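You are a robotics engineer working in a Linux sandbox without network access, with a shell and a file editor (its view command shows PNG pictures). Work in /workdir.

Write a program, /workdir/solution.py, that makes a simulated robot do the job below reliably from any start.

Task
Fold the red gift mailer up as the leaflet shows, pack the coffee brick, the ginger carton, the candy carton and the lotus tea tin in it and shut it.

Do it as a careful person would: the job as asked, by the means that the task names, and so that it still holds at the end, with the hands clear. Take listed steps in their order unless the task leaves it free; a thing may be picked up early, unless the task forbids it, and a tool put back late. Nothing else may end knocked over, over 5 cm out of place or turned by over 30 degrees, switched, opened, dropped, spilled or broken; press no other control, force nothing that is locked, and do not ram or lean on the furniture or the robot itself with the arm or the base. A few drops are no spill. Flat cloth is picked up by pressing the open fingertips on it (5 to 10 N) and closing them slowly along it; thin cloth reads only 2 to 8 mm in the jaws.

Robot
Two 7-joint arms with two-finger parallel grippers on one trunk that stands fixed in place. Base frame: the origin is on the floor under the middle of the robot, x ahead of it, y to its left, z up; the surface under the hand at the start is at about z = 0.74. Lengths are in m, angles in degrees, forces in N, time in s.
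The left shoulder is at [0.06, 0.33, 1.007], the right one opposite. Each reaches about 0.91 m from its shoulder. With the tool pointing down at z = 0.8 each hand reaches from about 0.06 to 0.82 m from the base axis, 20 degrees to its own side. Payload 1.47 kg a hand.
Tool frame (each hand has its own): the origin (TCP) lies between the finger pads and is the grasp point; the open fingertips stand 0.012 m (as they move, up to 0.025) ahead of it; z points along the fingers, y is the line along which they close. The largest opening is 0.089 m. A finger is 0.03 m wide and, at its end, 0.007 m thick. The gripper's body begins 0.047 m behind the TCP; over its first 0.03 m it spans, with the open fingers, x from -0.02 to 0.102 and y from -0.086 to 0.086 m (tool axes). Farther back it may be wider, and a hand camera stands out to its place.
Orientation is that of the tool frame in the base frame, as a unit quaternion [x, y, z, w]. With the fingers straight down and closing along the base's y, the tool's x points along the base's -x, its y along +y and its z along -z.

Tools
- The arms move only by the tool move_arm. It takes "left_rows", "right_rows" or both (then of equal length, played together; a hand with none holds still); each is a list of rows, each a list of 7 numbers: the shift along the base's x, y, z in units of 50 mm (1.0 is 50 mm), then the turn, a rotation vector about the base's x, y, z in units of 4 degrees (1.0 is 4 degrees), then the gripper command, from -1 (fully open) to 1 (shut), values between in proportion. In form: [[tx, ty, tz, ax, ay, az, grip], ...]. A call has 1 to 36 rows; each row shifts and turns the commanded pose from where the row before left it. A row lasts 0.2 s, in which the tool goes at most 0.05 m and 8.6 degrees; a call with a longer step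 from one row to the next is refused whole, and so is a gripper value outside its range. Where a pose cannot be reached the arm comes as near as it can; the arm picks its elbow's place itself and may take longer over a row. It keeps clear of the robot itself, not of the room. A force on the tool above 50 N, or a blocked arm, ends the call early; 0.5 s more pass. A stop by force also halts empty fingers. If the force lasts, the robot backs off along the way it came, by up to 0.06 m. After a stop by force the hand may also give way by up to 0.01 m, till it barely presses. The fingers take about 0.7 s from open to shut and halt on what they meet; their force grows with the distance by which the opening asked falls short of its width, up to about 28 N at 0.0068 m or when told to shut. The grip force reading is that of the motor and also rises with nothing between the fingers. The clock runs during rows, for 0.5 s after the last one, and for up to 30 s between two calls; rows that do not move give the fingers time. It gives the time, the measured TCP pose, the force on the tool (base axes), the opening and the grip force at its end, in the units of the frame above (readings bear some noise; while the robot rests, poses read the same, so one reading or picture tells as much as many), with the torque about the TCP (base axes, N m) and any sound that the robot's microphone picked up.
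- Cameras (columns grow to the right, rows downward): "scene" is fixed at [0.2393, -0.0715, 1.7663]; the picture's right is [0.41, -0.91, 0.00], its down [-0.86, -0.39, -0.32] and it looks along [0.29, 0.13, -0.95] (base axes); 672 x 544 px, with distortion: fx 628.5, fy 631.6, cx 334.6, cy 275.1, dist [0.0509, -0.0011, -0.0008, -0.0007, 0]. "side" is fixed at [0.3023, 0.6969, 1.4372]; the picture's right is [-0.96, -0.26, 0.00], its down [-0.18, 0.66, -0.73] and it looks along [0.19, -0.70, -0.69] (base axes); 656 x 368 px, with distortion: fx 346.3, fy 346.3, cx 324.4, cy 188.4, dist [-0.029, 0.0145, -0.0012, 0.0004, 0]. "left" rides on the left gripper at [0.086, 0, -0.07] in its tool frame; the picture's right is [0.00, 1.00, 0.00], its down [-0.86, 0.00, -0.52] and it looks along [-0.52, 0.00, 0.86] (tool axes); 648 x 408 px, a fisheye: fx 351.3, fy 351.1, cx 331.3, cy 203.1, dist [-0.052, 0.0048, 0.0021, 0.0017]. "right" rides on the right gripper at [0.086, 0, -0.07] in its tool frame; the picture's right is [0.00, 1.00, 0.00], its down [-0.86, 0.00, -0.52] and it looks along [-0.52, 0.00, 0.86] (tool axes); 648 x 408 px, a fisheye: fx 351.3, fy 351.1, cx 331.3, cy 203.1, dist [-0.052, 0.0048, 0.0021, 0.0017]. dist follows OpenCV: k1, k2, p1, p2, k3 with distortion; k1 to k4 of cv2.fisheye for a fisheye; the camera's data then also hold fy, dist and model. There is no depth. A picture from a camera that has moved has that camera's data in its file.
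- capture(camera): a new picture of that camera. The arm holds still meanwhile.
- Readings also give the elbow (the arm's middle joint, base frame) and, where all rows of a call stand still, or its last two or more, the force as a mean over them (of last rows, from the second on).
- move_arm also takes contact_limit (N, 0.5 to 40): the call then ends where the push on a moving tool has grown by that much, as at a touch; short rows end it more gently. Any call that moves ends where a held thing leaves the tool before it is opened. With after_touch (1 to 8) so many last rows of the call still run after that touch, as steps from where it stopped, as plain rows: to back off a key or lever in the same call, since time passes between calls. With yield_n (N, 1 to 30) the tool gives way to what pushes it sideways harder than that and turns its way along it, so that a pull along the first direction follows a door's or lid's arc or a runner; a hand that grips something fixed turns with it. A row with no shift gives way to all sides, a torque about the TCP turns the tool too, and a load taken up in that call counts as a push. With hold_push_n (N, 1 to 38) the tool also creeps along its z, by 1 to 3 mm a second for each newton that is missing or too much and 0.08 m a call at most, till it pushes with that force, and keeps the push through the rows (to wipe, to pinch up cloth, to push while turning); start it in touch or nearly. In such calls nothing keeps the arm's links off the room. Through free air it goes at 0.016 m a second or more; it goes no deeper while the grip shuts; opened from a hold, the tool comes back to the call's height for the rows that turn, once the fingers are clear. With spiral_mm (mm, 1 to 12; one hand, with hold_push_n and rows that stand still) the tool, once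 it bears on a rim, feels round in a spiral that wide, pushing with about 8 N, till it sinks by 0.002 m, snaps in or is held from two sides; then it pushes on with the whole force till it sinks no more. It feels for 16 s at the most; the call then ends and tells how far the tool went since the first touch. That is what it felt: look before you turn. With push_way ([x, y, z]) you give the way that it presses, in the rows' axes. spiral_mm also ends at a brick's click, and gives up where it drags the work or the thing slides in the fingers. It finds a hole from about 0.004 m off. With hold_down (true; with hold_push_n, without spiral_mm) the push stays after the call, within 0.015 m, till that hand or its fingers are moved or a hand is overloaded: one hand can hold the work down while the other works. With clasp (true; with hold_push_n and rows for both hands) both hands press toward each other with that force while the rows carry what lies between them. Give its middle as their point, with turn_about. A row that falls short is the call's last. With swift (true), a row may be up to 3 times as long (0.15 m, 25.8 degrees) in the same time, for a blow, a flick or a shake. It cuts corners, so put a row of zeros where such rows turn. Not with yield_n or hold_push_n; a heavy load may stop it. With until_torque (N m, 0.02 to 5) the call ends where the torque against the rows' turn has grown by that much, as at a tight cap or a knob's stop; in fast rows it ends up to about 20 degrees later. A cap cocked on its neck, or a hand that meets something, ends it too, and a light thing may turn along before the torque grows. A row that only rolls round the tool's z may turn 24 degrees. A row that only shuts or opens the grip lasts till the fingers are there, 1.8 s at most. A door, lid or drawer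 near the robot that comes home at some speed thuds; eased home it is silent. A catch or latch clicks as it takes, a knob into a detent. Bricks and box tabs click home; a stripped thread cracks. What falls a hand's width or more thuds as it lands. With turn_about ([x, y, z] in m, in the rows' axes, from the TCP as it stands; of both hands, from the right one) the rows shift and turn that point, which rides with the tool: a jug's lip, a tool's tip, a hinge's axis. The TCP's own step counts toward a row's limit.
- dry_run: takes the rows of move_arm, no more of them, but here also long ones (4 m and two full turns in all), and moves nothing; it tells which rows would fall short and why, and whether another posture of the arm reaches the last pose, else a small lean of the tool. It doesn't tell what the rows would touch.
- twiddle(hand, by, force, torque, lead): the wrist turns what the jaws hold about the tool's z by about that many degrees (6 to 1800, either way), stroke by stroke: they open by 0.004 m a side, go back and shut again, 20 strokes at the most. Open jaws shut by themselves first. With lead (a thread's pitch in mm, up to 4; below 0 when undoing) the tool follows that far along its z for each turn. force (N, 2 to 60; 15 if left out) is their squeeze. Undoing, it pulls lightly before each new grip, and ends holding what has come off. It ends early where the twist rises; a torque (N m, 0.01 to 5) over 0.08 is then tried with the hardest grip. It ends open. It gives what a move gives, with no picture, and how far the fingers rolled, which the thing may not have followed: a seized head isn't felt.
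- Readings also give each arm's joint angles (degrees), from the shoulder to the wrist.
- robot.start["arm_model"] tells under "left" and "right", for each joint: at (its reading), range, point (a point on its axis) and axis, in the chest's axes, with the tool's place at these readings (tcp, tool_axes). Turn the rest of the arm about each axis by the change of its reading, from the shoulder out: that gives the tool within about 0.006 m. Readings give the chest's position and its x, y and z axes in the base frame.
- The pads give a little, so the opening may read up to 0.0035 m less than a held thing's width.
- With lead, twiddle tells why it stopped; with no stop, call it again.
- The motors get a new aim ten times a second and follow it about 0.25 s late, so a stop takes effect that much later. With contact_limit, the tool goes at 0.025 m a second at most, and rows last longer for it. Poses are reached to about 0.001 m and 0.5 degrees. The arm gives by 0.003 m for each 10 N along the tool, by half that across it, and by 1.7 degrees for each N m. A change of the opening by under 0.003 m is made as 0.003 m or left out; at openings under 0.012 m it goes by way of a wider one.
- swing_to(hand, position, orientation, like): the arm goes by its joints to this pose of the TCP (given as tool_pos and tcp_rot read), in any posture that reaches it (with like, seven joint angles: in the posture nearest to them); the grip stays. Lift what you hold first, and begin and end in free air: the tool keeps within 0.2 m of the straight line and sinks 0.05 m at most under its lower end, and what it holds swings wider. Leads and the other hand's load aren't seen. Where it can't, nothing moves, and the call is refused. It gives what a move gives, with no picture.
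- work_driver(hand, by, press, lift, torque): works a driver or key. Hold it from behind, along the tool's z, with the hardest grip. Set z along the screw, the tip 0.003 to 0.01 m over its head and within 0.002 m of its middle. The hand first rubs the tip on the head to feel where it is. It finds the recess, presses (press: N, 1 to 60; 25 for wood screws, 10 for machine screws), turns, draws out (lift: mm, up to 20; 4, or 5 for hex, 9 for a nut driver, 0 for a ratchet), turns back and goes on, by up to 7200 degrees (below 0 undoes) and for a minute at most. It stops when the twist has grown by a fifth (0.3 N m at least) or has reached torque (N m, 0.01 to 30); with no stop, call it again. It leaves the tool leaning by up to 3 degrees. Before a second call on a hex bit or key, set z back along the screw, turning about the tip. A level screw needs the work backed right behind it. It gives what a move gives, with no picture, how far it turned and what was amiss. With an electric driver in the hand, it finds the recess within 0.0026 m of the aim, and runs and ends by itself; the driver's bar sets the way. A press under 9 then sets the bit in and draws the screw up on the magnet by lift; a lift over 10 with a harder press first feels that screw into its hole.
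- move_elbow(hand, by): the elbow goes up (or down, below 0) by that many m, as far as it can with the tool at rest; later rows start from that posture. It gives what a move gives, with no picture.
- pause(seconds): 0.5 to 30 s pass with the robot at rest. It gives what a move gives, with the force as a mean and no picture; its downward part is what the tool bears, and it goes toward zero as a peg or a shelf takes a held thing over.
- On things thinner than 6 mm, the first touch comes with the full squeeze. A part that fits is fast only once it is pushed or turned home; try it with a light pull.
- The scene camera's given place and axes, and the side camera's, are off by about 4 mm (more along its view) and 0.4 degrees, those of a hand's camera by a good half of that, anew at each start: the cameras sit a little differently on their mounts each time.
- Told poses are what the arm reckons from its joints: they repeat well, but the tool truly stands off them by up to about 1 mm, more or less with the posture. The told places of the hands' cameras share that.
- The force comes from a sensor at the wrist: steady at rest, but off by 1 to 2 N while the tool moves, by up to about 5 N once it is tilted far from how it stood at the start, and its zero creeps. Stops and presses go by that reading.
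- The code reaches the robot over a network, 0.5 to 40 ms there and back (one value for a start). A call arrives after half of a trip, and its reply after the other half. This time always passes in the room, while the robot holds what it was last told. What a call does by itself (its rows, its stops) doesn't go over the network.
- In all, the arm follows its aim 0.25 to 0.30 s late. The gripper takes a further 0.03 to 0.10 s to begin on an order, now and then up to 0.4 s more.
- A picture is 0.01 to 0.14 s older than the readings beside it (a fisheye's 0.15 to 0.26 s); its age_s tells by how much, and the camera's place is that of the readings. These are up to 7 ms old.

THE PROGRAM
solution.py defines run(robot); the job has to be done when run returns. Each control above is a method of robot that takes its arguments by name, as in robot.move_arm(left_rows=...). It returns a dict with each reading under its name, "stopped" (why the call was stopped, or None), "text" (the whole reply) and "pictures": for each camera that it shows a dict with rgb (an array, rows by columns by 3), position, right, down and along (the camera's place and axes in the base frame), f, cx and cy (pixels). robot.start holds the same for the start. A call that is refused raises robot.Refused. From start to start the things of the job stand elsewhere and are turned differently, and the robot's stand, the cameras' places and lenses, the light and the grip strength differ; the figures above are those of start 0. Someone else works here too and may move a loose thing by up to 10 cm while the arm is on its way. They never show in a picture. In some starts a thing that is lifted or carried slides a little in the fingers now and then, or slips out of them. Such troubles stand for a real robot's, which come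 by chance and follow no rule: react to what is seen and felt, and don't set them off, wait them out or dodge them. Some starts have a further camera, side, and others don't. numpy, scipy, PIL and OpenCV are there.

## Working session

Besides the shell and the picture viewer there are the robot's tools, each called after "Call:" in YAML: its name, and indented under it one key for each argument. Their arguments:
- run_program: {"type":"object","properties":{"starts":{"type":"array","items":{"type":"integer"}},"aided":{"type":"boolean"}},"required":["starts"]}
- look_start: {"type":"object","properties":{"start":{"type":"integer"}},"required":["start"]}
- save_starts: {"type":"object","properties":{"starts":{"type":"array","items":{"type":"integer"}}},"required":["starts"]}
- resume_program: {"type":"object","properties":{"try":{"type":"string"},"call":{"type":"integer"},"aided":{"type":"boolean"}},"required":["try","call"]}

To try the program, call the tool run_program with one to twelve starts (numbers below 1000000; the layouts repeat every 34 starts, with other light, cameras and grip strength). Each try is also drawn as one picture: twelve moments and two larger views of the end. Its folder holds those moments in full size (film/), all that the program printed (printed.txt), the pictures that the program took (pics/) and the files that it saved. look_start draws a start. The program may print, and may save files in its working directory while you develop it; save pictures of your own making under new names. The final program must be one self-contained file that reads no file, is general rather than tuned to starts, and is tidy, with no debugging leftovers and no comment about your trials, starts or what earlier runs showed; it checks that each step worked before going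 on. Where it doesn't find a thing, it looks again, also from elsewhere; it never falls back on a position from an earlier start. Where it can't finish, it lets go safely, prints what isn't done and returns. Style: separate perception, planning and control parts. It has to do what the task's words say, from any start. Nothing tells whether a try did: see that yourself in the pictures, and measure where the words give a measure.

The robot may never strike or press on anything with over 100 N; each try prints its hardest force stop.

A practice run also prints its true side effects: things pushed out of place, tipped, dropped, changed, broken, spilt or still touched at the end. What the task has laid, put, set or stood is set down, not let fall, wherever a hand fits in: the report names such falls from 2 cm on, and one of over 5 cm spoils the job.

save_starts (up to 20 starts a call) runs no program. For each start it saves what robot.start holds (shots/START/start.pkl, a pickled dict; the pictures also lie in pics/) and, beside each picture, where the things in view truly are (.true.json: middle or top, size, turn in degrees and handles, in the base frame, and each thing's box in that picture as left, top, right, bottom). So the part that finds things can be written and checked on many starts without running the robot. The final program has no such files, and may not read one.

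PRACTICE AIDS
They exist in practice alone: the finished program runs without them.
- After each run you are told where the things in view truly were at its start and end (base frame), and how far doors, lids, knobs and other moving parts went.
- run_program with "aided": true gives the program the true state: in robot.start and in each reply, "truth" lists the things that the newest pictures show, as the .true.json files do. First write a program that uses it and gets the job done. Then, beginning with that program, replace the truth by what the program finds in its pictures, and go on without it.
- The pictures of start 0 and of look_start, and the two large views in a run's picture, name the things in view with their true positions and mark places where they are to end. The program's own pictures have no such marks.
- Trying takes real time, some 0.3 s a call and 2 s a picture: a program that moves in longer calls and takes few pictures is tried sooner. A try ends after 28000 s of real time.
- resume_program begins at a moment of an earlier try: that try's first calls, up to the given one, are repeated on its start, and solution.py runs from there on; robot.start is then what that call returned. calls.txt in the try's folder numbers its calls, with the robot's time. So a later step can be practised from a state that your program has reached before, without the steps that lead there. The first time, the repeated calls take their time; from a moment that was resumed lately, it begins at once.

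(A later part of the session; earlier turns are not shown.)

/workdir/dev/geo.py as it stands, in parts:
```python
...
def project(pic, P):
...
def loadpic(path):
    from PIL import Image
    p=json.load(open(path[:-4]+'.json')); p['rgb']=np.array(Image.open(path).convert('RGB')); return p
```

View /workdir/view/a.png

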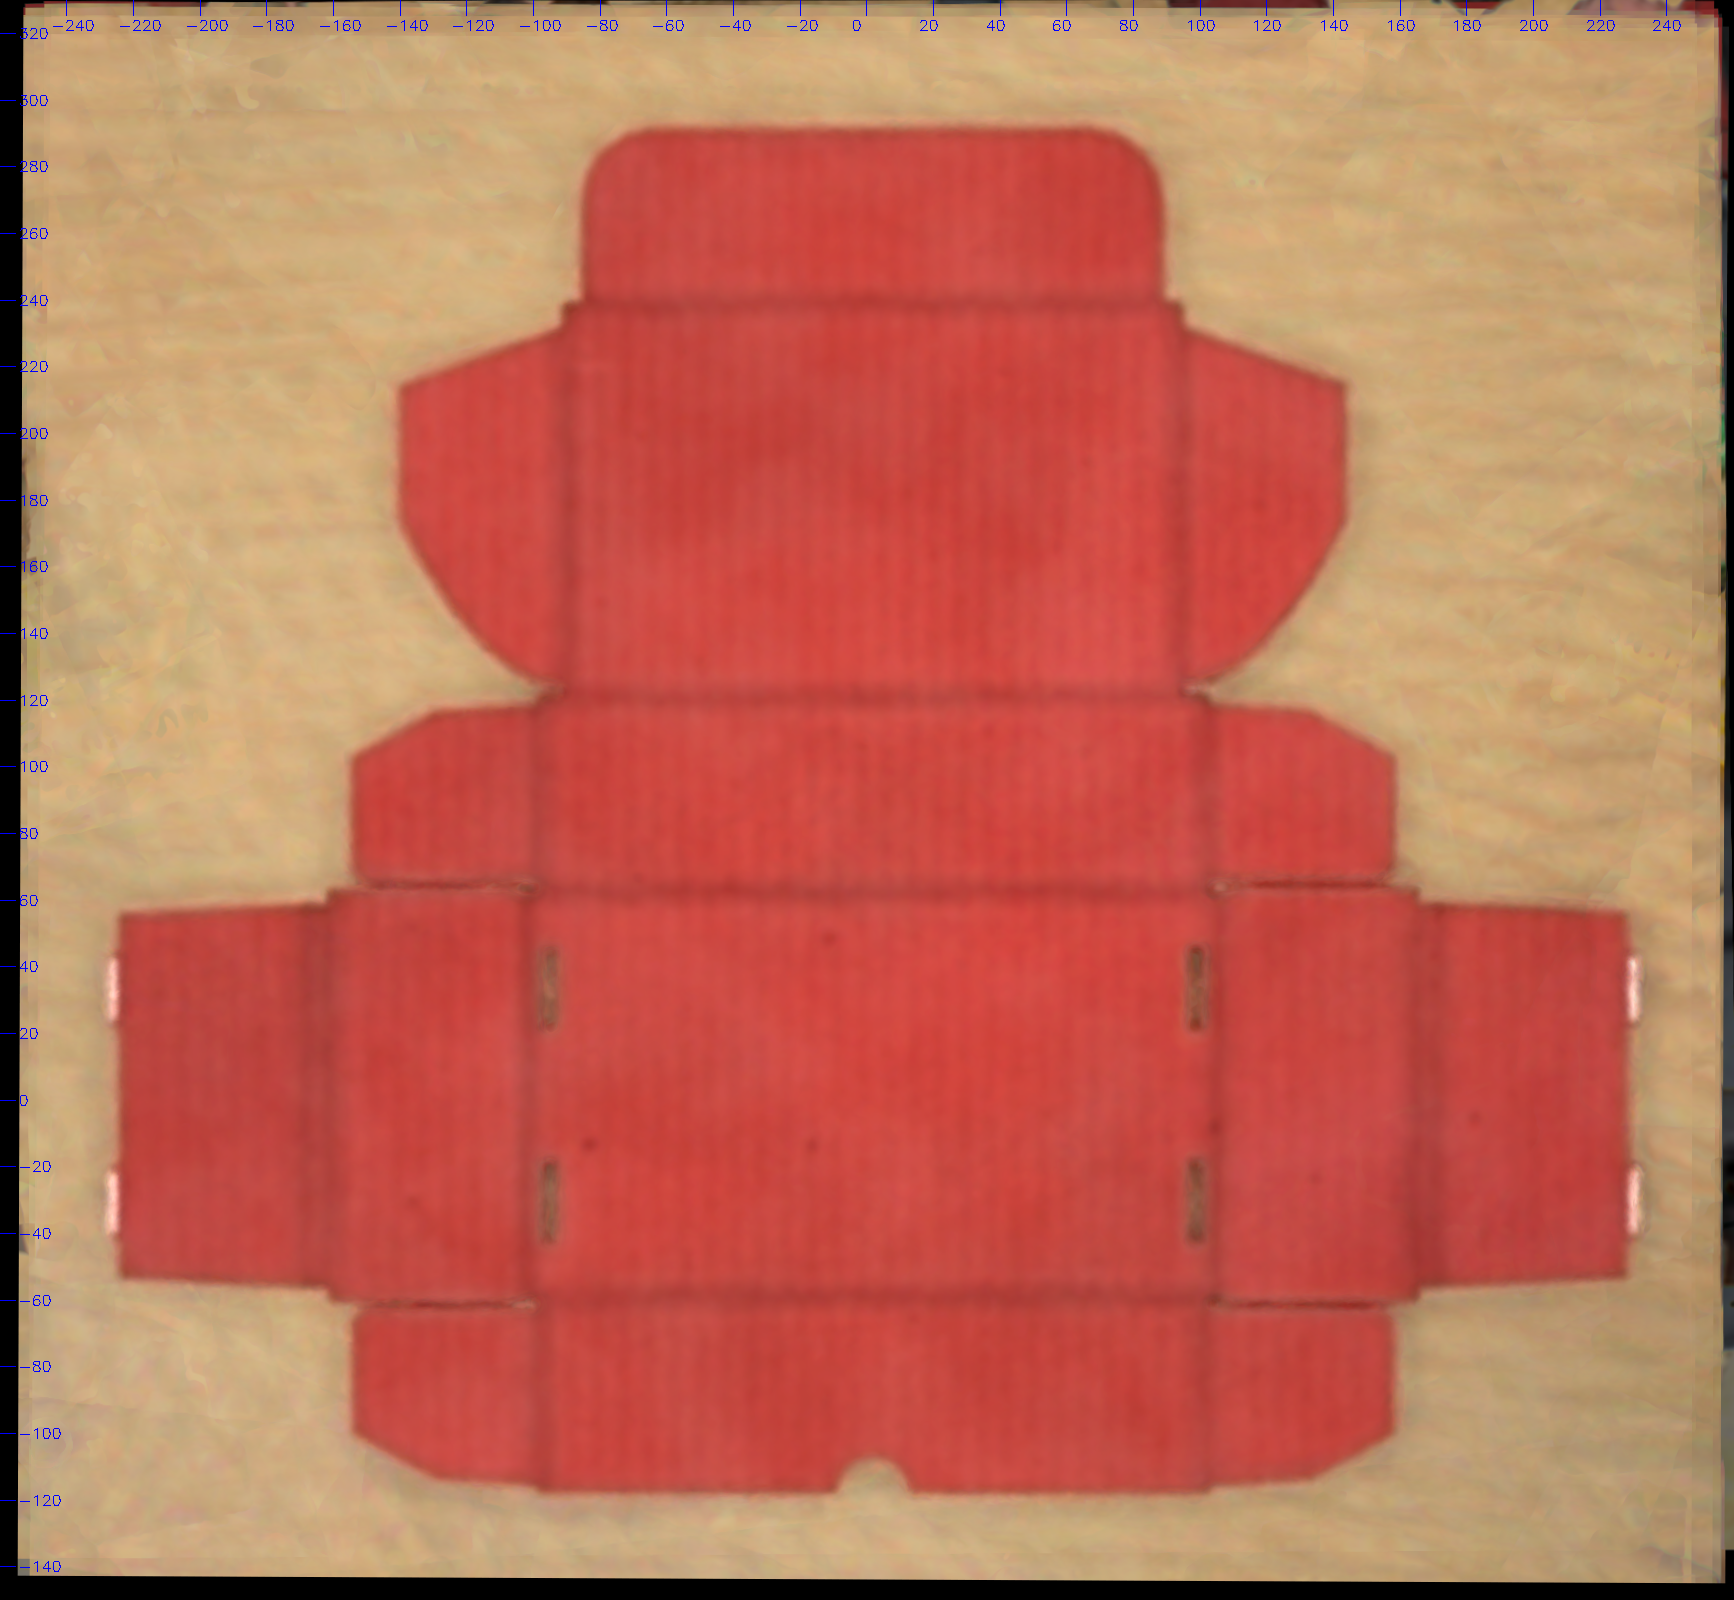

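```bash
cd /workdir; cat > dev/lib0.py <<'E'
import numpy as np, time
from scipy.spatial.transform import Rotation as Rot
np.set_printoptions(precision=4,suppress=True,linewidth=200)
DOWN=Rot.from_quat([0,1,0,0])
def rz(a): return Rot.from_euler('z',a,degrees=True)
def rx(a): return Rot.from_euler('x',a,degrees=True)
def ry(a): return Rot.from_euler('y',a,degrees=True)
class Bot:
    def __init__(s,robot):
        s.r=robot; s.last=robot.start
        s.p={h:np.array(s.last[h+'_tool_pos']) for h in('left','right')}
        s.R={h:Rot.from_quat(s.last[h+'_tcp_rot']) for h in('left','right')}
        s.g={h:(1-2*s.last[h+'_grip_width']/0.0888) if s.last[h+'_grip_width']>0.004 else 1.0 for h in('left','right')}
        s.g={h:float(np.clip(v,-1,1)) for h,v in s.g.items()}
    def sync(s,h):
        s.p[h]=np.array(s.last[h+'_tool_pos']); s.R[h]=Rot.from_quat(s.last[h+'_tcp_rot'])
    def path(s,paths,step=0.04,turn=8,tail=0,**kw):
        n=len(next(iter(paths.values())))
        rows={h:[] for h in paths}
        for i in range(n):
            seg={}
            k=1
            for h,pl in paths.items():
                p,R,g=pl[i]
                p=s.p[h] if p is None else np.array(p,float); R=s.R[h] if R is None else R; g=s.g[h] if g is None else g
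                dp=p-s.p[h]; dr=np.degrees((R*s.R[h].inv()).as_rotvec())
                k=max(k,int(np.ceil(np.linalg.norm(dp)/step)),int(np.ceil(np.linalg.norm(dr)/turn)))
                seg[h]=(dp,dr,g); s.p[h],s.R[h],s.g[h]=p,R,g
            for h,(dp,dr,g) in seg.items():
                rows[h]+=[[*map(float,dp/k/0.05),*map(float,dr/k/4),float(g)]]*k
        for h in rows: rows[h]+=[[0,0,0,0,0,0,float(s.g[h])]]*tail
        N=len(next(iter(rows.values())))
        for a in range(0,N,36):
            s.last=s.r.move_arm(**{h+'_rows':rows[h][a:a+36] for h in rows},**kw)
            if s.last['stopped']:
                print('  stopped:',s.last['stopped'])
                for h in rows: s.sync(h)
                break
        return s.last
    def go(s,h,p=None,R=None,g=None,**kw): return s.path({h:[(p,R,g)]},**kw)
    def show(s,h,tag=''):
        L=s.last
        print(tag,h,'t',L['time'],'pos',np.array(L[h+'_tool_pos']),'err',(np.array(L[h+'_tool_pos'])-s.p[h])*1000,'F',L[h+'_wrist_force'],'T',L[h+'_torque'],'w',L[h+'_grip_width'],L[h+'_finger_force'])
E
cat > dev/e1.py <<'E'
def run(robot):
    b=Bot(robot)
    t=time.time()
    r=b.path({'left':[([0.45,0.25,1.0],DOWN,1)],'right':[([0.42,-0.2,0.9],DOWN,1)]},tail=3)
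    print(time.time()-t, r.keys()); print(r['text']); print({k:type(v) for k,v in r['pictures'].items()}, type(r['pictures'])); print(r.get('truth'))
    t=time.time()
    r=b.go('right',[0.33,-0.24,0.79])
    print(time.time()-t); b.show('right')
    r=b.go('right',[0.33,-0.24,0.74],contact_limit=3,step=0.003)
    print(time.time()-t); print(r['text']); b.show('right')
    r=robot.pause(seconds=0.5); b.last=r; b.show('right')
    for i in range(3):
        b.go('right',b.p['right']-[0,0,0.001],tail=2); b.show('right')
    b.go('right',b.p['right']+[0,0,0.05],tail=2); b.show('right')
    t=time.time()
    r=robot.capture(camera='scene'); print(time.time()-t, r.keys(), r['text'])
    # look at right gripper with the left camera
    b.path({'right':[([0.5,-0.05,0.95],DOWN*rz(90),1)],'left':[([0.5,0.16,0.93],rx(-60)*rz(-90)*DOWN,-1)]},tail=2)
    b.show('left'); b.show('right')
    robot.capture(camera='left')
    b.go('right',g=-1,tail=4)
    robot.capture(camera='left')
    b.go('right',R=DOWN,g=1,tail=4)
    robot.capture(camera='left')
    print(robot.dry_run(left_rows=[[0,0,1,0,0,0,0]]))
E
cat dev/lib0.py dev/e1.py > solution.py
```

```text
(no output)
```

Call:
run_program:
  starts: [0]
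  aided: true

```text
start 0: the program ran to its end; ended at 23 s after 16 calls; force stops 1, the hardest at 50 N; side effects: none; picture: runs/003_start0/film.png
truly, at the start (base frame, m): red gift mailer middle [0.429, 0.037, 0.741], turned -93.0 degrees; coffee brick middle [0.416, 0.361, 0.753], turned -22.0 degrees; red gift mailer inside top [0.433, 0.037, 0.743], turned -93.0 degrees; ginger carton middle [0.571, 0.282, 0.752], turned -132.0 degrees; candy carton middle [0.409, -0.353, 0.751], turned 60.0 degrees; lotus tea tin middle [0.6, -0.232, 0.753], turned 126.0 degrees; red gift mailer right inner wall middle [0.419, -0.161, 0.741], turned to 0.0 degrees (shut 90.0, open 0.0); red gift mailer right wall top middle [0.421, -0.129, 0.741], turned to 0.0 degrees (shut 90.0, open 0.0); red gift mailer right outer wall middle [0.422, -0.096, 0.741], turned to -0.0 degrees (shut 90.0, open 0.0); red gift mailer right front ear middle [0.334, -0.086, 0.741], turned to -0.0 degrees (shut 90.0, open 0.0); red gift mailer right back ear middle [0.511, -0.094, 0.741], turned to 0.0 degrees (shut 90.0, open 0.0); red gift mailer left wall top middle [0.437, 0.202, 0.741], turned to 0.0 degrees (shut 90.0, open 0.0); red gift mailer left inner wall middle [0.438, 0.235, 0.741], turned to 0.0 degrees (shut 90.0, open 0.0); red gift mailer left outer wall middle [0.435, 0.17, 0.741], turned to -0.0 degrees (shut 90.0, open 0.0); red gift mailer left front ear middle [0.346, 0.168, 0.741], turned to -0.0 degrees (shut 90.0, open 0.0); red gift mailer left back ear middle [0.524, 0.159, 0.741], turned to 0.0 degrees (shut 90.0, open 0.0)
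truly, at the end (base frame, m): red gift mailer middle [0.429, 0.037, 0.741], turned -93.0 degrees; coffee brick middle [0.416, 0.361, 0.753], turned -22.0 degrees; red gift mailer inside top [0.433, 0.037, 0.743], turned -93.0 degrees; ginger carton middle [0.571, 0.282, 0.752], turned -132.0 degrees; candy carton middle [0.409, -0.353, 0.751], turned 60.0 degrees; lotus tea tin middle [0.6, -0.232, 0.753], turned 126.0 degrees; red gift mailer right outer wall middle [0.422, -0.096, 0.741], turned to -0.0 degrees (shut 90.0, open 0.0); red gift mailer right wall top middle [0.421, -0.129, 0.741], turned to 0.0 degrees (shut 90.0, open 0.0); red gift mailer right back ear middle [0.511, -0.094, 0.741], turned to 0.0 degrees (shut 90.0, open 0.0); red gift mailer right inner wall middle [0.419, -0.161, 0.741], turned to 0.0 degrees (shut 90.0, open 0.0); red gift mailer right front ear middle [0.334, -0.086, 0.741], turned to -0.0 degrees (shut 90.0, open 0.0); red gift mailer left wall top middle [0.437, 0.202, 0.741], turned to 0.0 degrees (shut 90.0, open 0.0); red gift mailer left outer wall middle [0.435, 0.17, 0.741], turned to -0.0 degrees (shut 90.0, open 0.0); red gift mailer left back ear middle [0.524, 0.159, 0.741], turned to 0.0 degrees (shut 90.0, open 0.0); red gift mailer left inner wall middle [0.438, 0.235, 0.741], turned to 0.0 degrees (shut 90.0, open 0.0); red gift mailer back wall middle [0.519, 0.032, 0.741], turned to -0.0 degrees (shut 90.0, open 0.0)
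truly, parts that move: red gift mailer right inner wall turns from 90 (shut) to 0 (open) degrees: 0 at the start, 0 to 0 on the way, 0 at the end; red gift mailer right wall top turns from 90 (shut) to 0 (open) degrees: 0 at the start, 0 to 0 on the way, 0 at the end; red gift mailer right outer wall turns from 90 (shut) to 0 (open) degrees: -0 at the start, -0 to -0 on the way, -0 at the end; red gift mailer right front ear turns from 90 (shut) to 0 (open) degrees: -0 at the start, -0 to -0 on the way, -0 at the end; red gift mailer right back ear turns from 90 (shut) to 0 (open) degrees: 0 at the start, 0 to 0 on the way, 0 at the end; red gift mailer left wall top turns from 90 (shut) to 0 (open) degrees: 0 at the start, 0 to 0 on the way, 0 at the end; red gift mailer left inner wall turns from 90 (shut) to 0 (open) degrees: 0 at the start, 0 to 0 on the way, 0 at the end; red gift mailer left outer wall turns from 90 (shut) to 0 (open) degrees: -0 at the start, -0 to -0 on the way, -0 at the end
ze': [0.07, 0.044, 0.024], 'yaw': -132.0, 'tilt': 0, 'foot_top_z': [0.74, 0.764]}, {'name': 'candy carton', 'centre': [0.409, -0.353, 0.751], 'size': [0.074, 0.04, 0.022], 'yaw': 60.0, 'tilt': 0, 'foot_top_z': [0.74, 0.762]}, {'name': 'lotus tea tin', 'centre': [0.6, -0.232, 0.753], 'size': [0.05, 0.05, 0.026], 'yaw': 126.0, 'tilt': 0, 'foot_top_z': [0.74, 0.766]}, {'name': 'red gift mailer right outer wall', 'centre': [0.422, -0.096, 0.741], 'moves': 'turns', 'axis': [-1.0, 0.05, 0.0], 'pivot': [0.424, -0.066, 0.741], 'now': -0.0, 'shut_open': [90.0, 0.0]}, {'name': 'red gift mailer right wall top', 'centre': [0.421, -0.129, 0.741], 'moves': 'turns', 'axis': [-1.0, 0.05, 0.0], 'pivot': [0.421, -0.125, 0.741], 'now': 0.0, 'shut_open': [90.0, 0.0]}, {'name': 'red gift mailer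 right back ear', 'centre': [0.511, -0.094, 0.741], 'handles': [[0.506, -0.116, 0.741]], 'moves': 'turns', 'axis': [-1.0, 0.05, 0.0], 'pivot': [0.515, -0.067, 0.741], 'now': 0.0, 'shut_open': [90.0, 0.0]}, {'name': 'red gift mailer right inner wall', 'centre': [0.419, -0.161, 0.741], 'handles': [[0.418, -0.182, 0.741]], 'moves': 'turns', 'axis': [-1.0, 0.05, 0.0], 'pivot': [0.421, -0.132, 0.741], 'now': 0.0, 'shut_open': [90.0, 0.0]}, {'name': 'red gift mailer right front ear', 'centre': [0.334, -0.086, 0.741], 'handles': [[0.337, -0.107, 0.741]], 'moves': 'turns', 'axis': [-1.0, 0.05, 0.0], 'pivot': [0.333, -0.059, 0.741], 'now': -0.0, 'shut_open': [90.0, 0.0]}, {'name': 'red gift mailer left wall top', 'centre': [0.437, 0.202, 0.741], 'moves': 'turns', 'axis': [1.0, -0.05, 0.0], 'pivot': [0.437, 0.199, 0.741], 'now': 0.0, 'shut_open': [90.0, 0.0]}, {'name': 'red gift mailer left outer wall', 'centre': [0.435, 0.17, 0.741], 'moves': 'turns', 'axis': [1.0, -0.05, 0.0], 'pivot': [0.434, 0.14, 0.741], 'now': -0.0, 'shut_open': [90.0, 0.0]}, {'name': 'red gift mailer left back ear', 'centre': [0.524, 0.159, 0.741], 'handles': [[0.521, 0.181, 0.741]], 'moves': 'turns', 'axis': [1.0, -0.05, 0.0], 'pivot': [0.524, 0.132, 0.741], 'now': 0.0, 'shut_open': [90.0, 0.0]}, {'name': 'red gift mailer left inner wall', 'centre': [0.438, 0.235, 0.741], 'handles': [[0.44, 0.256, 0.741]], 'moves': 'turns', 'axis': [1.0, -0.05, 0.0], 'pivot': [0.437, 0.206, 0.741], 'now': 0.0, 'shut_open': [90.0, 0.0]}, {'name': 'red gift mailer back wall', 'centre': [0.519, 0.032, 0.741], 'moves': 'turns', 'axis': [-0.05, -1.0, 0.0], 'pivot': [0.489, 0.034, 0.741], 'now': -0.0, 'shut_open': [90.0, 0.0]}], 'pictures': {}}
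```

```bash
cd /workdir; ls -R runs/003_start0; cut -c1-600 runs/003_start0/printed.txt; cat runs/003_start0/calls.txt | cut -c1-200
```

```text
runs/003_start0:
calls.txt
film
film.png
pics
printed.txt
solution.py

runs/003_start0/film:
00_0s.png
01_0s.png
02_7s.png
03_7s.png
04_13s.png
05_13s.png
06_13s.png
07_13s.png
08_23s.png
09_23s.png
10_23s.png
11_23s.png

runs/003_start0/pics:
000_left.json
000_left.png
000_right.json
000_right.png
000_scene.json
000_scene.png
000_side.json
000_side.png
011_scene.json
011_scene.png
013_left.json
013_left.png
015_left.json
015_left.png
018_left.json
018_left.png
2.9112157821655273 dict_keys(['stopped', 'text', 'time', 'left_tool_pos', 'left_tcp_rot', 'left_wrist_force', 'left_mean force', 'left_torque', 'left_grip_width', 'left_finger_force', 'left_joint angles', 'left_elbow', 'right_tool_pos', 'right_tcp_rot', 'right_wrist_force', 'right_mean force', 'right_torque', 'right_grip_width', 'right_finger_force', 'right_joint angles', 'right_elbow', "left joints allow a turn about the tool's z of", "right joints allow a turn about the tool's z of", 'chest position', 'chest axes', 'truth', 'pictures'])
time: 2.0
left_tool_pos: [0.4496, 0.2503, 1.0002]
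left_tcp_rot: [0.0, 1.0, -0.001, 0.0]
left_wrist_force: [0.2, 0.3, 0.3]
left_mean force: [0.33, -0.03, -0.1]
left_torque: [-0.05, 0.01, 0.0]
left_grip_width: 0.0
left_finger_force: 22.5
left_joint angles: [35.2, -16.1, -21.4, 126.9, -6.1, 68.3, -163.1]
left_elbow: [0.0431, 0.3661, 1.302]
right_tool_pos: [0.4194, -0.2001, 0.9001]
right_tcp_rot: [0.001, 1.0, 0.001, 0.0]
right_wrist_force: [-0.2, 0.1, 0.2]
right_mean force: [0.09, 0.17, -0.2]
right_torque: [-0.02, -0.03, 0.01]
right_grip_width: 0.0
right_finger_force: 22.5
right_joint angles: [83.2, -23.9, -60.6, 140.0, -25.5, 55.1, -139.9]
right_elbow: [0.0939, -0.4301, 1.2849]
left joints allow a turn about the tool's z of: [10.0, -350.0]
right joints allow a turn about the tool's z of: [330.0, -60.0]
chest position: [0.0, 0.0, 1.0071]
chest axes: [[1.0, 0.0, 0.0], [0.0, 1.0, 0.0], [0.0, 0.0, 1.0]]
{} <class 'dict'>
[{'name': 'red gift mailer', 'centre': [0.429, 0.037, 0.741], 'size': [0.206, 0.121, 0.003], 'yaw': -93.0, 'tilt': 0, 'foot_top_z': [0.74, 0.743]}, {'name': 'coffee brick', 'centre': [0.416, 0.361, 0.753], 'size': [0.078, 0.048, 0.026], 'yaw': -22.0, 'tilt': 0, 'foot_top_z': [0.74, 0.766]}, {'name': 'red gift mailer inside', 'top': [0.433, 0.037, 0.743], 'size': [0.162, 0.094], 'yaw': -93.0}, {'name': 'ginger carton', 'centre': [0.571, 0.282, 0.752], 'size': [0.07, 0.044, 0.024], 'yaw': -132.0, 'tilt': 0, 'foot_top_z': [0.74, 0.764]}, {'name': 'candy carton', 'centre': [0.409, -0.353, 0.751], 
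3.2726633548736572
 right t 4.1 pos [ 0.3303 -0.24    0.7907] err [0.3 0.  0.7] F [0.0, 0.2, 0.0] T [-0.03, -0.01, 0.0] w 0.0 22.6
  stopped: stopped in row 11 (right hand): the force on the tool passed its limit at 50 N (the readings are from after the stop); the commanded pose is now the measured one
7.1017162799835205
time: 6.8
left_tool_pos: [0.4496, 0.2503, 1.0003]
left_tcp_rot: [0.0, 1.0, -0.001, 0.0]
left_wrist_force: [0.1, 0.0, -0.1]
left_torque: [0.0, 0.02, 0.01]
left_grip_width: 0.0
left_finger_force: 22.7
left_joint angles: [35.2, -16.2, -21.4, 126.9, -6.1, 68.3, -163.1]
left_elbow: [0.0431, 0.3661, 1.302]
right_tool_pos: [0.3305, -0.2399, 0.7646]
right_tcp_rot: [0.001, 1.0, 0.0, 0.0]
right_wrist_force: [0.1, 0.0, 1.0]
right_torque: [-0.03, -0.02, 0.01]
right_grip_width: 0.0
right_finger_force: 22.9
right_joint angles: [78.6, -15.3, -68.9, 164.7, -35.4, 25.1, -136.7]
right_elbow: [0.096, -0.3981, 1.2949]
right joints allow a turn about the tool's z of: [330.0, -60.0]
chest position: [0.0, 0.0, 1.0071]
chest axes: [[1.0, 0.0, 0.0], [0.0, 1.0, 0.0], [0.0, 0.0, 1.0]]
stops so far: 1, the hardest at 50 N
stopped in row 11 (right hand): the force on the tool passed its limit at 50 N (the readings are from after the stop); the commanded pose is now the measured one
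 right t 6.8 pos [ 0.3305 -0.2399  0.7646] err [0. 0. 0.] F [0.1, 0.0, 1.0] T [-0.03, -0.02, 0.01] w 0.0 22.9
 right t 7.8 pos [ 0.3305 -0.2399  0.7646] err [0. 0. 0.] F [0.1, 0.1, 0.1] T [-0.04, 0.02, 0.01] w 0.0 22.2
 right t 8.9 pos [ 0.3305 -0.2399  0.7646] err [0. 0. 1.] F [-1.8, -0.7, 4.5] T [-0.06, -0.02, 0.0] w 0.0 22.7
 right t 10.0 pos [ 0.3305 -0.2398  0.7646] err [0.  0.1 2. ] F [-3.7, -1.7, 9.3] T [-0.07, 0.02, 0.0] w 0.0 22.6
 right t 11.2 pos [ 0.3305 -0.2398  0.7645] err [0.  0.1 2.9] F [-5.9, -2.5, 13.8] T [-0.09, 0.01, 0.0] w 0.0 22.4
 right t 13.3 pos [ 0.3296 -0.2401  0.8116] err [-0.9 -0.2  0. ] F [0.0, 0.0, 0.0] T [-0.01, 0.0, 0.0] w 0.0 22.5
1.5641975402832031 dict_keys(['stopped', 'text', 'taken', 'truth', 'pictures']) taken
 left t 16.1 pos [0.4816 0.1907 0.9559] err [-18.4  30.7  25.9] F [-0.2, 0.0, -0.1] T [-0.02, -0.01, 0.02] w 0.0888 0.1
 right t 16.1 pos [ 0.451  -0.1027  0.9104] err [-49.  -52.7 -39.6] F [0.0, -0.1, 0.1] T [0.01, 0.01, -0.01] w 0.0 22.6
{'stopped': None, 'text': 'every row is in reach', 'every row is in reach': '', 'truth': [{'name': 'red gift mailer', 'centre': [0.429, 0.037, 0.741], 'size': [0.206, 0.121, 0.003], 'yaw': -93.0, 'tilt': 0, 'foot_top_z': [0.74, 0.743]}, {'name': 'coffee brick', 'centre': [0.416, 0.361, 0.753], 'size': [0.078, 0.048, 0.026], 'yaw': -22.0, 'tilt': 0, 'foot_top_z': [0.74, 0.766]}, {'name': 'red gift mailer inside', 'top': [0.433, 0.037, 0.743], 'size': [0.162, 0.094], 'yaw': -93.0}, {'name': 'ginger carton', 'centre': [0.571, 0.282, 0.752], 'size': [0.07, 0.044, 0.024], 'yaw': -132.0, 'tilt': 0, 
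1 2.0 s move_arm
2 4.1 s move_arm
3 6.8 s move_arm
4 7.8 s pause
5 8.9 s move_arm
6 10.0 s move_arm
7 11.2 s move_arm
8 13.3 s move_arm
9 13.3 s capture
10 16.1 s move_arm
11 16.1 s capture
12 18.2 s move_arm
13 18.2 s capture
14 22.8 s move_arm
15 22.8 s capture
16 22.8 s dry_run
```

View /workdir/runs/003_start0/film.png

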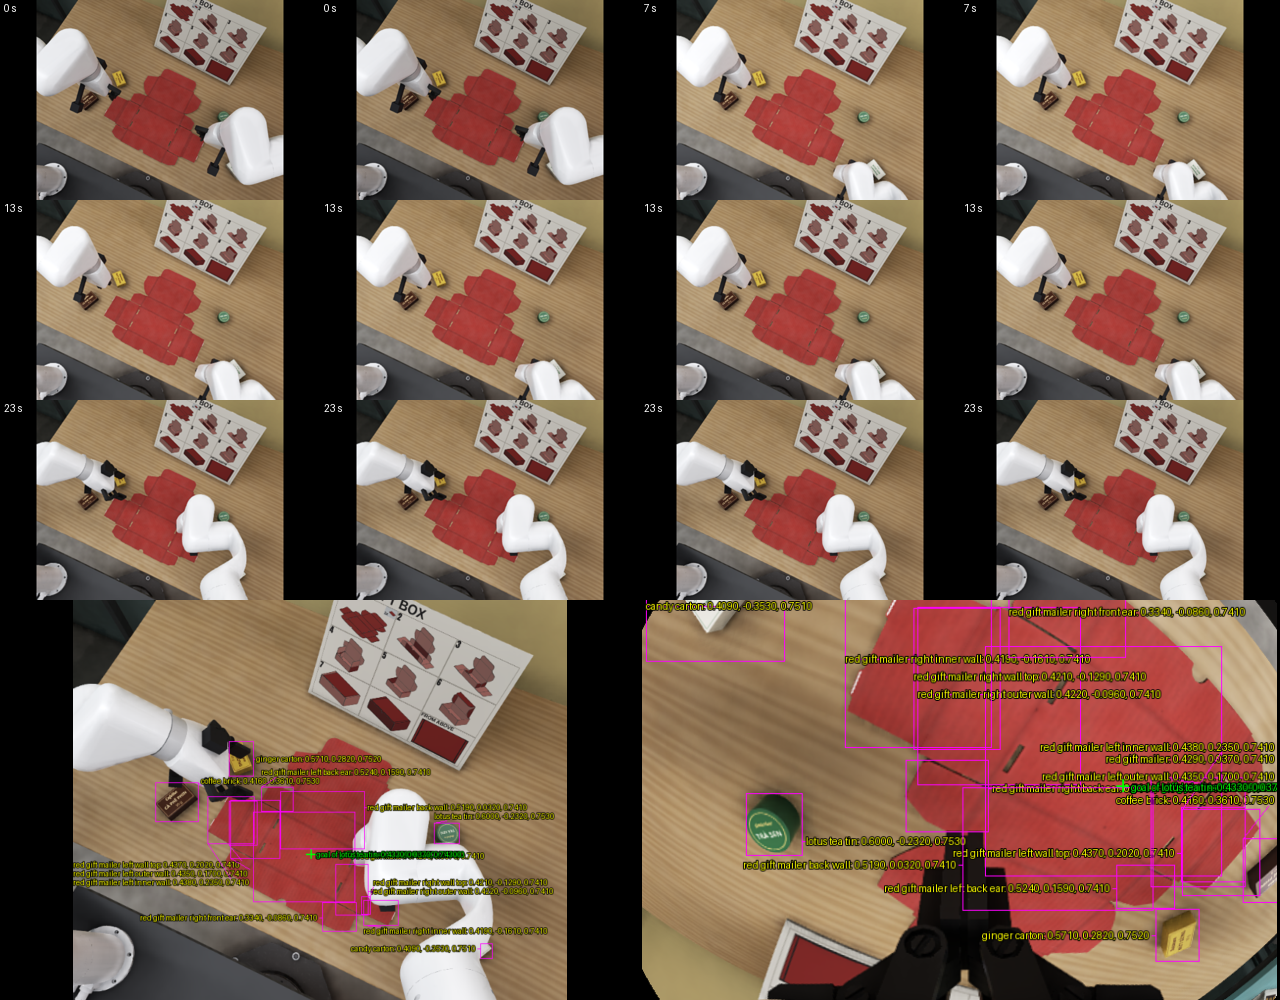

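```bash
cd /workdir; python3 -c "
from PIL import Image
import numpy as np
ims=[np.array(Image.open(f'runs/003_start0/pics/{n}_left.png')) for n in ('013','015','018')]
Image.fromarray(np.hstack(ims)).save('view/a.png')
"
```

```text
(no output)
```

View /workdir/view/a.png

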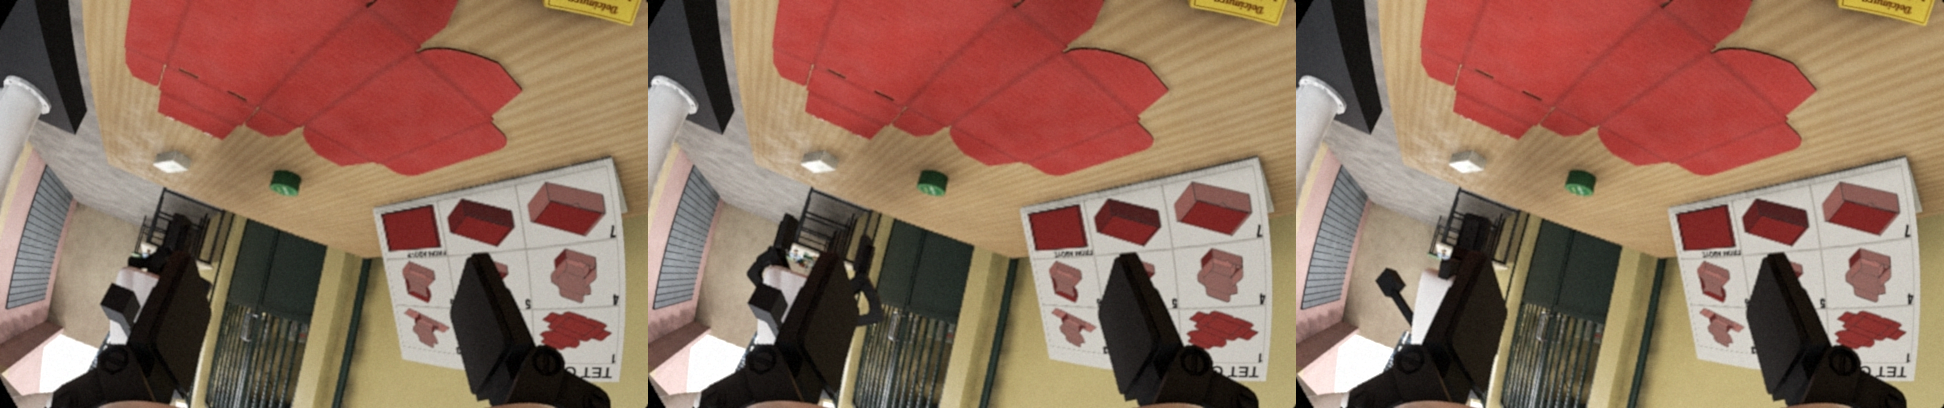

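```bash
cd /workdir; cat > dev/e1.py <<'E'
def frame(z,y):
    z=np.array(z,float);z/=np.linalg.norm(z);y=np.array(y,float);y-=z*(y@z);y/=np.linalg.norm(y)
    return Rot.from_matrix(np.stack([np.cross(y,z),y,z],1))
def run(robot):
    b=Bot(robot)
    c=robot.start['pictures']['scene']
    p=c['position']+0.24*c['along']+0.04*c['right']*-1
    for R in (frame(-c['right'],c['down']),frame(-c['right'],c['along'])):
        try:
            b.last=robot.swing_to(hand='right',position=p.tolist(),orientation=R.as_quat().tolist()); b.sync('right')
            print(b.last['text'])
        except robot.Refused as e:
            print('refused',e); continue
        for g in (-1,0,1):
            b.go('right',g=g,tail=4); b.show('right'); robot.capture(camera='scene')
E
cat dev/lib0.py dev/e1.py > solution.py
```

```text
(no output)
```

Call:
run_program:
  starts: [0]

```text
start 0: the program ran to its end; ended at 19 s after 14 calls; force stops 0; side effects: none; picture: runs/004_start0/film.png
truly, at the start (base frame, m): red gift mailer middle [0.429, 0.037, 0.741], turned -93.0 degrees; coffee brick middle [0.416, 0.361, 0.753], turned -22.0 degrees; red gift mailer inside top [0.433, 0.037, 0.743], turned -93.0 degrees; ginger carton middle [0.571, 0.282, 0.752], turned -132.0 degrees; candy carton middle [0.409, -0.353, 0.751], turned 60.0 degrees; lotus tea tin middle [0.6, -0.232, 0.753], turned 126.0 degrees; red gift mailer right inner wall middle [0.419, -0.161, 0.741], turned to 0.0 degrees (shut 90.0, open 0.0); red gift mailer right wall top middle [0.421, -0.129, 0.741], turned to 0.0 degrees (shut 90.0, open 0.0); red gift mailer right outer wall middle [0.422, -0.096, 0.741], turned to -0.0 degrees (shut 90.0, open 0.0); red gift mailer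 right front ear middle [0.334, -0.086, 0.741], turned to -0.0 degrees (shut 90.0, open 0.0); red gift mailer right back ear middle [0.511, -0.094, 0.741], turned to 0.0 degrees (shut 90.0, open 0.0); red gift mailer left wall top middle [0.437, 0.202, 0.741], turned to 0.0 degrees (shut 90.0, open 0.0); red gift mailer left inner wall middle [0.438, 0.235, 0.741], turned to 0.0 degrees (shut 90.0, open 0.0); red gift mailer left outer wall middle [0.435, 0.17, 0.741], turned to -0.0 degrees (shut 90.0, open 0.0); red gift mailer left front ear middle [0.346, 0.168, 0.741], turned to -0.0 degrees (shut 90.0, open 0.0); red gift mailer left back ear middle [0.524, 0.159, 0.741], turned to 0.0 degrees (shut 90.0, open 0.0)
truly, at the end (base frame, m): red gift mailer middle [0.429, 0.037, 0.741], turned -93.0 degrees; coffee brick middle [0.416, 0.361, 0.753], turned -22.0 degrees; red gift mailer inside top [0.433, 0.037, 0.743], turned -93.0 degrees; ginger carton middle [0.571, 0.282, 0.752], turned -132.0 degrees; candy carton middle [0.409, -0.353, 0.751], turned 60.0 degrees; lotus tea tin middle [0.6, -0.232, 0.753], turned 126.0 degrees; red gift mailer left wall top middle [0.437, 0.202, 0.741], turned to 0.0 degrees (shut 90.0, open 0.0); red gift mailer left inner wall middle [0.438, 0.235, 0.741], turned to 0.0 degrees (shut 90.0, open 0.0); red gift mailer left outer wall middle [0.435, 0.17, 0.741], turned to -0.0 degrees (shut 90.0, open 0.0); red gift mailer left front ear middle [0.346, 0.168, 0.741], turned to -0.0 degrees (shut 90.0, open 0.0); red gift mailer left back ear middle [0.524, 0.159, 0.741], turned to 0.0 degrees (shut 90.0, open 0.0); red gift mailer front wall middle [0.339, 0.041, 0.741], turned to 0.0 degrees (shut 90.0, open 0.0);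 red gift mailer back wall middle [0.519, 0.032, 0.741], turned to -0.0 degrees (shut 90.0, open 0.0); red gift mailer left lid wing middle [0.614, 0.142, 0.741], turned to 0.0 degrees (shut 90.0, open 0.0); red gift mailer lid middle [0.607, 0.028, 0.741], turned to -0.0 degrees (shut 90.0, open 0.0); red gift mailer right front ear middle [0.334, -0.086, 0.741], turned to -0.0 degrees (shut 90.0, open 0.0)
truly, parts that move: red gift mailer right inner wall turns from 90 (shut) to 0 (open) degrees: 0 at the start, 0 to 0 on the way, 0 at the end; red gift mailer right wall top turns from 90 (shut) to 0 (open) degrees: 0 at the start, 0 to 0 on the way, 0 at the end; red gift mailer right outer wall turns from 90 (shut) to 0 (open) degrees: -0 at the start, -0 to -0 on the way, -0 at the end; red gift mailer right front ear turns from 90 (shut) to 0 (open) degrees: -0 at the start, -0 to -0 on the way, -0 at the end; red gift mailer right back ear turns from 90 (shut) to 0 (open) degrees: 0 at the start, 0 to 0 on the way, 0 at the end; red gift mailer left wall top turns from 90 (shut) to 0 (open) degrees: 0 at the start, 0 to 0 on the way, 0 at the end; red gift mailer left inner wall turns from 90 (shut) to 0 (open) degrees: 0 at the start, 0 to 0 on the way, 0 at the end; red gift mailer left outer wall turns from 90 (shut) to 0 (open) degrees: -0 at the start, -0 to -0 on the way, -0 at the end
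time: 5.3
left_tool_pos: [0.4108, 0.2119, 1.0628]
left_tcp_rot: [0.0, 1.0, -0.001, 0.0]
left_wrist_force: [0.1, -0.1, 0.1]
left_torque: [0.0, 0.02, 0.0]
left_grip_width: 0.0888
left_finger_force: 0.2
left_joint angles: [37.4, -22.2, -15.4, 122.2, -5.8, 79.2, -155.9]
left_elbow: [0.018, 0.3799, 1.2969]
right_tool_pos: [0.2913, -0.0038, 1.5384]
right_tcp_rot: [0.647, -0.284, -0.526, -0.474]
right_wrist_force: [0.3, 0.9, -0.1]
right_torque: [0.03, 0.0, 0.1]
right_grip_width: 0.0888
right_finger_force: 0.0
right_joint angles: [17.7, -11.6, -1.9, 78.9, 93.1, 97.9, 94.6]
right_elbow: [0.053, -0.334, 1.305]
chest position: [-0.0001, 0.0, 1.0071]
chest axes: [[1.0, 0.0, 0.0001], [0.0, 1.0, 0.0], [-0.0001, 0.0, 1.0]]
 right t 6.9 pos [ 0.2917 -0.0036  1.5385] err [0.4 0.2 0.1] F [0.2, 0.8, -0.3] T [0.05, 0.01, 0.06] w 0.0888 0.0
 right t 8.8 pos [ 0.2917 -0.0036  1.5385] err [0.4 0.2 0.1] F [0.2, 0.8, -0.3] T [0.06, 0.01, 0.06] w 0.0445 0.0
 right t 10.8 pos [ 0.2917 -0.0036  1.5385] err [0.4 0.2 0.1] F [0.1, 0.9, -0.3] T [0.05, 0.01, 0.06] w 0.0 22.5
time: 13.3
left_tool_pos: [0.4109, 0.2119, 1.0628]
left_tcp_rot: [0.0, 1.0, -0.001, 0.0]
left_wrist_force: [0.0, -0.1, -0.1]
left_torque: [0.0, -0.01, 0.0]
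left_grip_width: 0.0888
left_finger_force: 0.1
left_joint angles: [37.4, -22.2, -15.4, 122.2, -5.8, 79.2, -155.9]
left_elbow: [0.018, 0.3799, 1.2969]
right_tool_pos: [0.2918, -0.0042, 1.5388]
right_tcp_rot: [-0.657, -0.259, 0.037, 0.707]
right_wrist_force: [0.5, 0.9, -0.2]
right_torque: [0.04, 0.02, 0.11]
right_grip_width: 0.0
right_finger_force: 22.2
right_joint angles: [26.6, -11.5, -8.7, 78.6, 91.0, 96.5, 4.5]
right_elbow: [0.057, -0.341, 1.3039]
chest position: [0.0, 0.0, 1.0071]
chest axes: [[1.0, 0.0, 0.0], [0.0, 1.0, 0.0], [0.0, 0.0, 1.0]]
 right t 15.4 pos [ 0.2919 -0.004   1.5387] err [ 0.1  0.2 -0.1] F [0.3, 0.9, -0.2] T [0.05, 0.02, 0.07] w 0.0888 0.0
 right t 17.4 pos [ 0.2919 -0.004   1.5387] err [ 0.1  0.2 -0.1] F [0.4, 0.8, -0.2] T [0.04, 0.02, 0.09] w 0.044 0.1
 right t 19.3 pos [ 0.2919 -0.004   1.5387] err [ 0.1  0.2 -0.1] F [0.3, 1.0, -0.1] T [0.02, 0.01, 0.09] w 0.0 22.0
```

```bash
cd /workdir; ls runs/004_start0/pics; python3 - <<'E'
import sys,glob; sys.path.insert(0,'dev')
from geo import *
from PIL import Image
from scipy.spatial.transform import Rotation as Rot
fs=sorted(glob.glob('runs/004_start0/pics/*_scene.png'))[1:]
out=[]
for i,f in enumerate(fs):
    pic=loadpic(f)
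    p=np.array([0.2917,-0.0036,1.5385]); R=Rot.from_quat([0.647,-0.284,-0.526,-0.474] if i<3 else [-0.657,-0.259,0.037,0.707]).as_matrix()
    res=0.00036
    zs=np.arange(0.04,-0.16,-res); ws=np.arange(-0.11,0.11,res)
    W,Z=np.meshgrid(ws,zs)
    ax=R[:,1] if i<3 else R[:,0]
    P=p+W[...,None]*ax+Z[...,None]*R[:,2]
    uv=project(pic,P).reshape(W.shape+(2,)).astype(np.float32)
    o=cv2.remap(pic['rgb'],uv[...,0],uv[...,1],cv2.INTER_CUBIC)
    o=(255*(o/255.)**0.5).astype(np.uint8)
    for x in range(-10,11,2):
        u=int((x/100+0.11)/res); cv2.line(o,(u,0),(u,15),(0,0,255),1); cv2.putText(o,str(x*10),(u-15,30),0,0.4,(0,0,255),1)
    for y in range(-14,4,2):
        v=int((0.04-y/100)/res); cv2.line(o,(0,v),(15,v),(0,0,255),1); cv2.putText(o,str(y*10),(18,v+5),0,0.4,(0,0,255),1)
    out.append(o)
Image.fromarray(np.vstack([np.hstack(out[:3]),np.hstack(out[3:])])).save('view/a.png')
E
```

```text
000_left.json
000_left.png
000_right.json
000_right.png
000_scene.json
000_scene.png
000_side.json
000_side.png
004_scene.json
004_scene.png
006_scene.json
006_scene.png
008_scene.json
008_scene.png
011_scene.json
011_scene.png
013_scene.json
013_scene.png
015_scene.json
015_scene.png
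```

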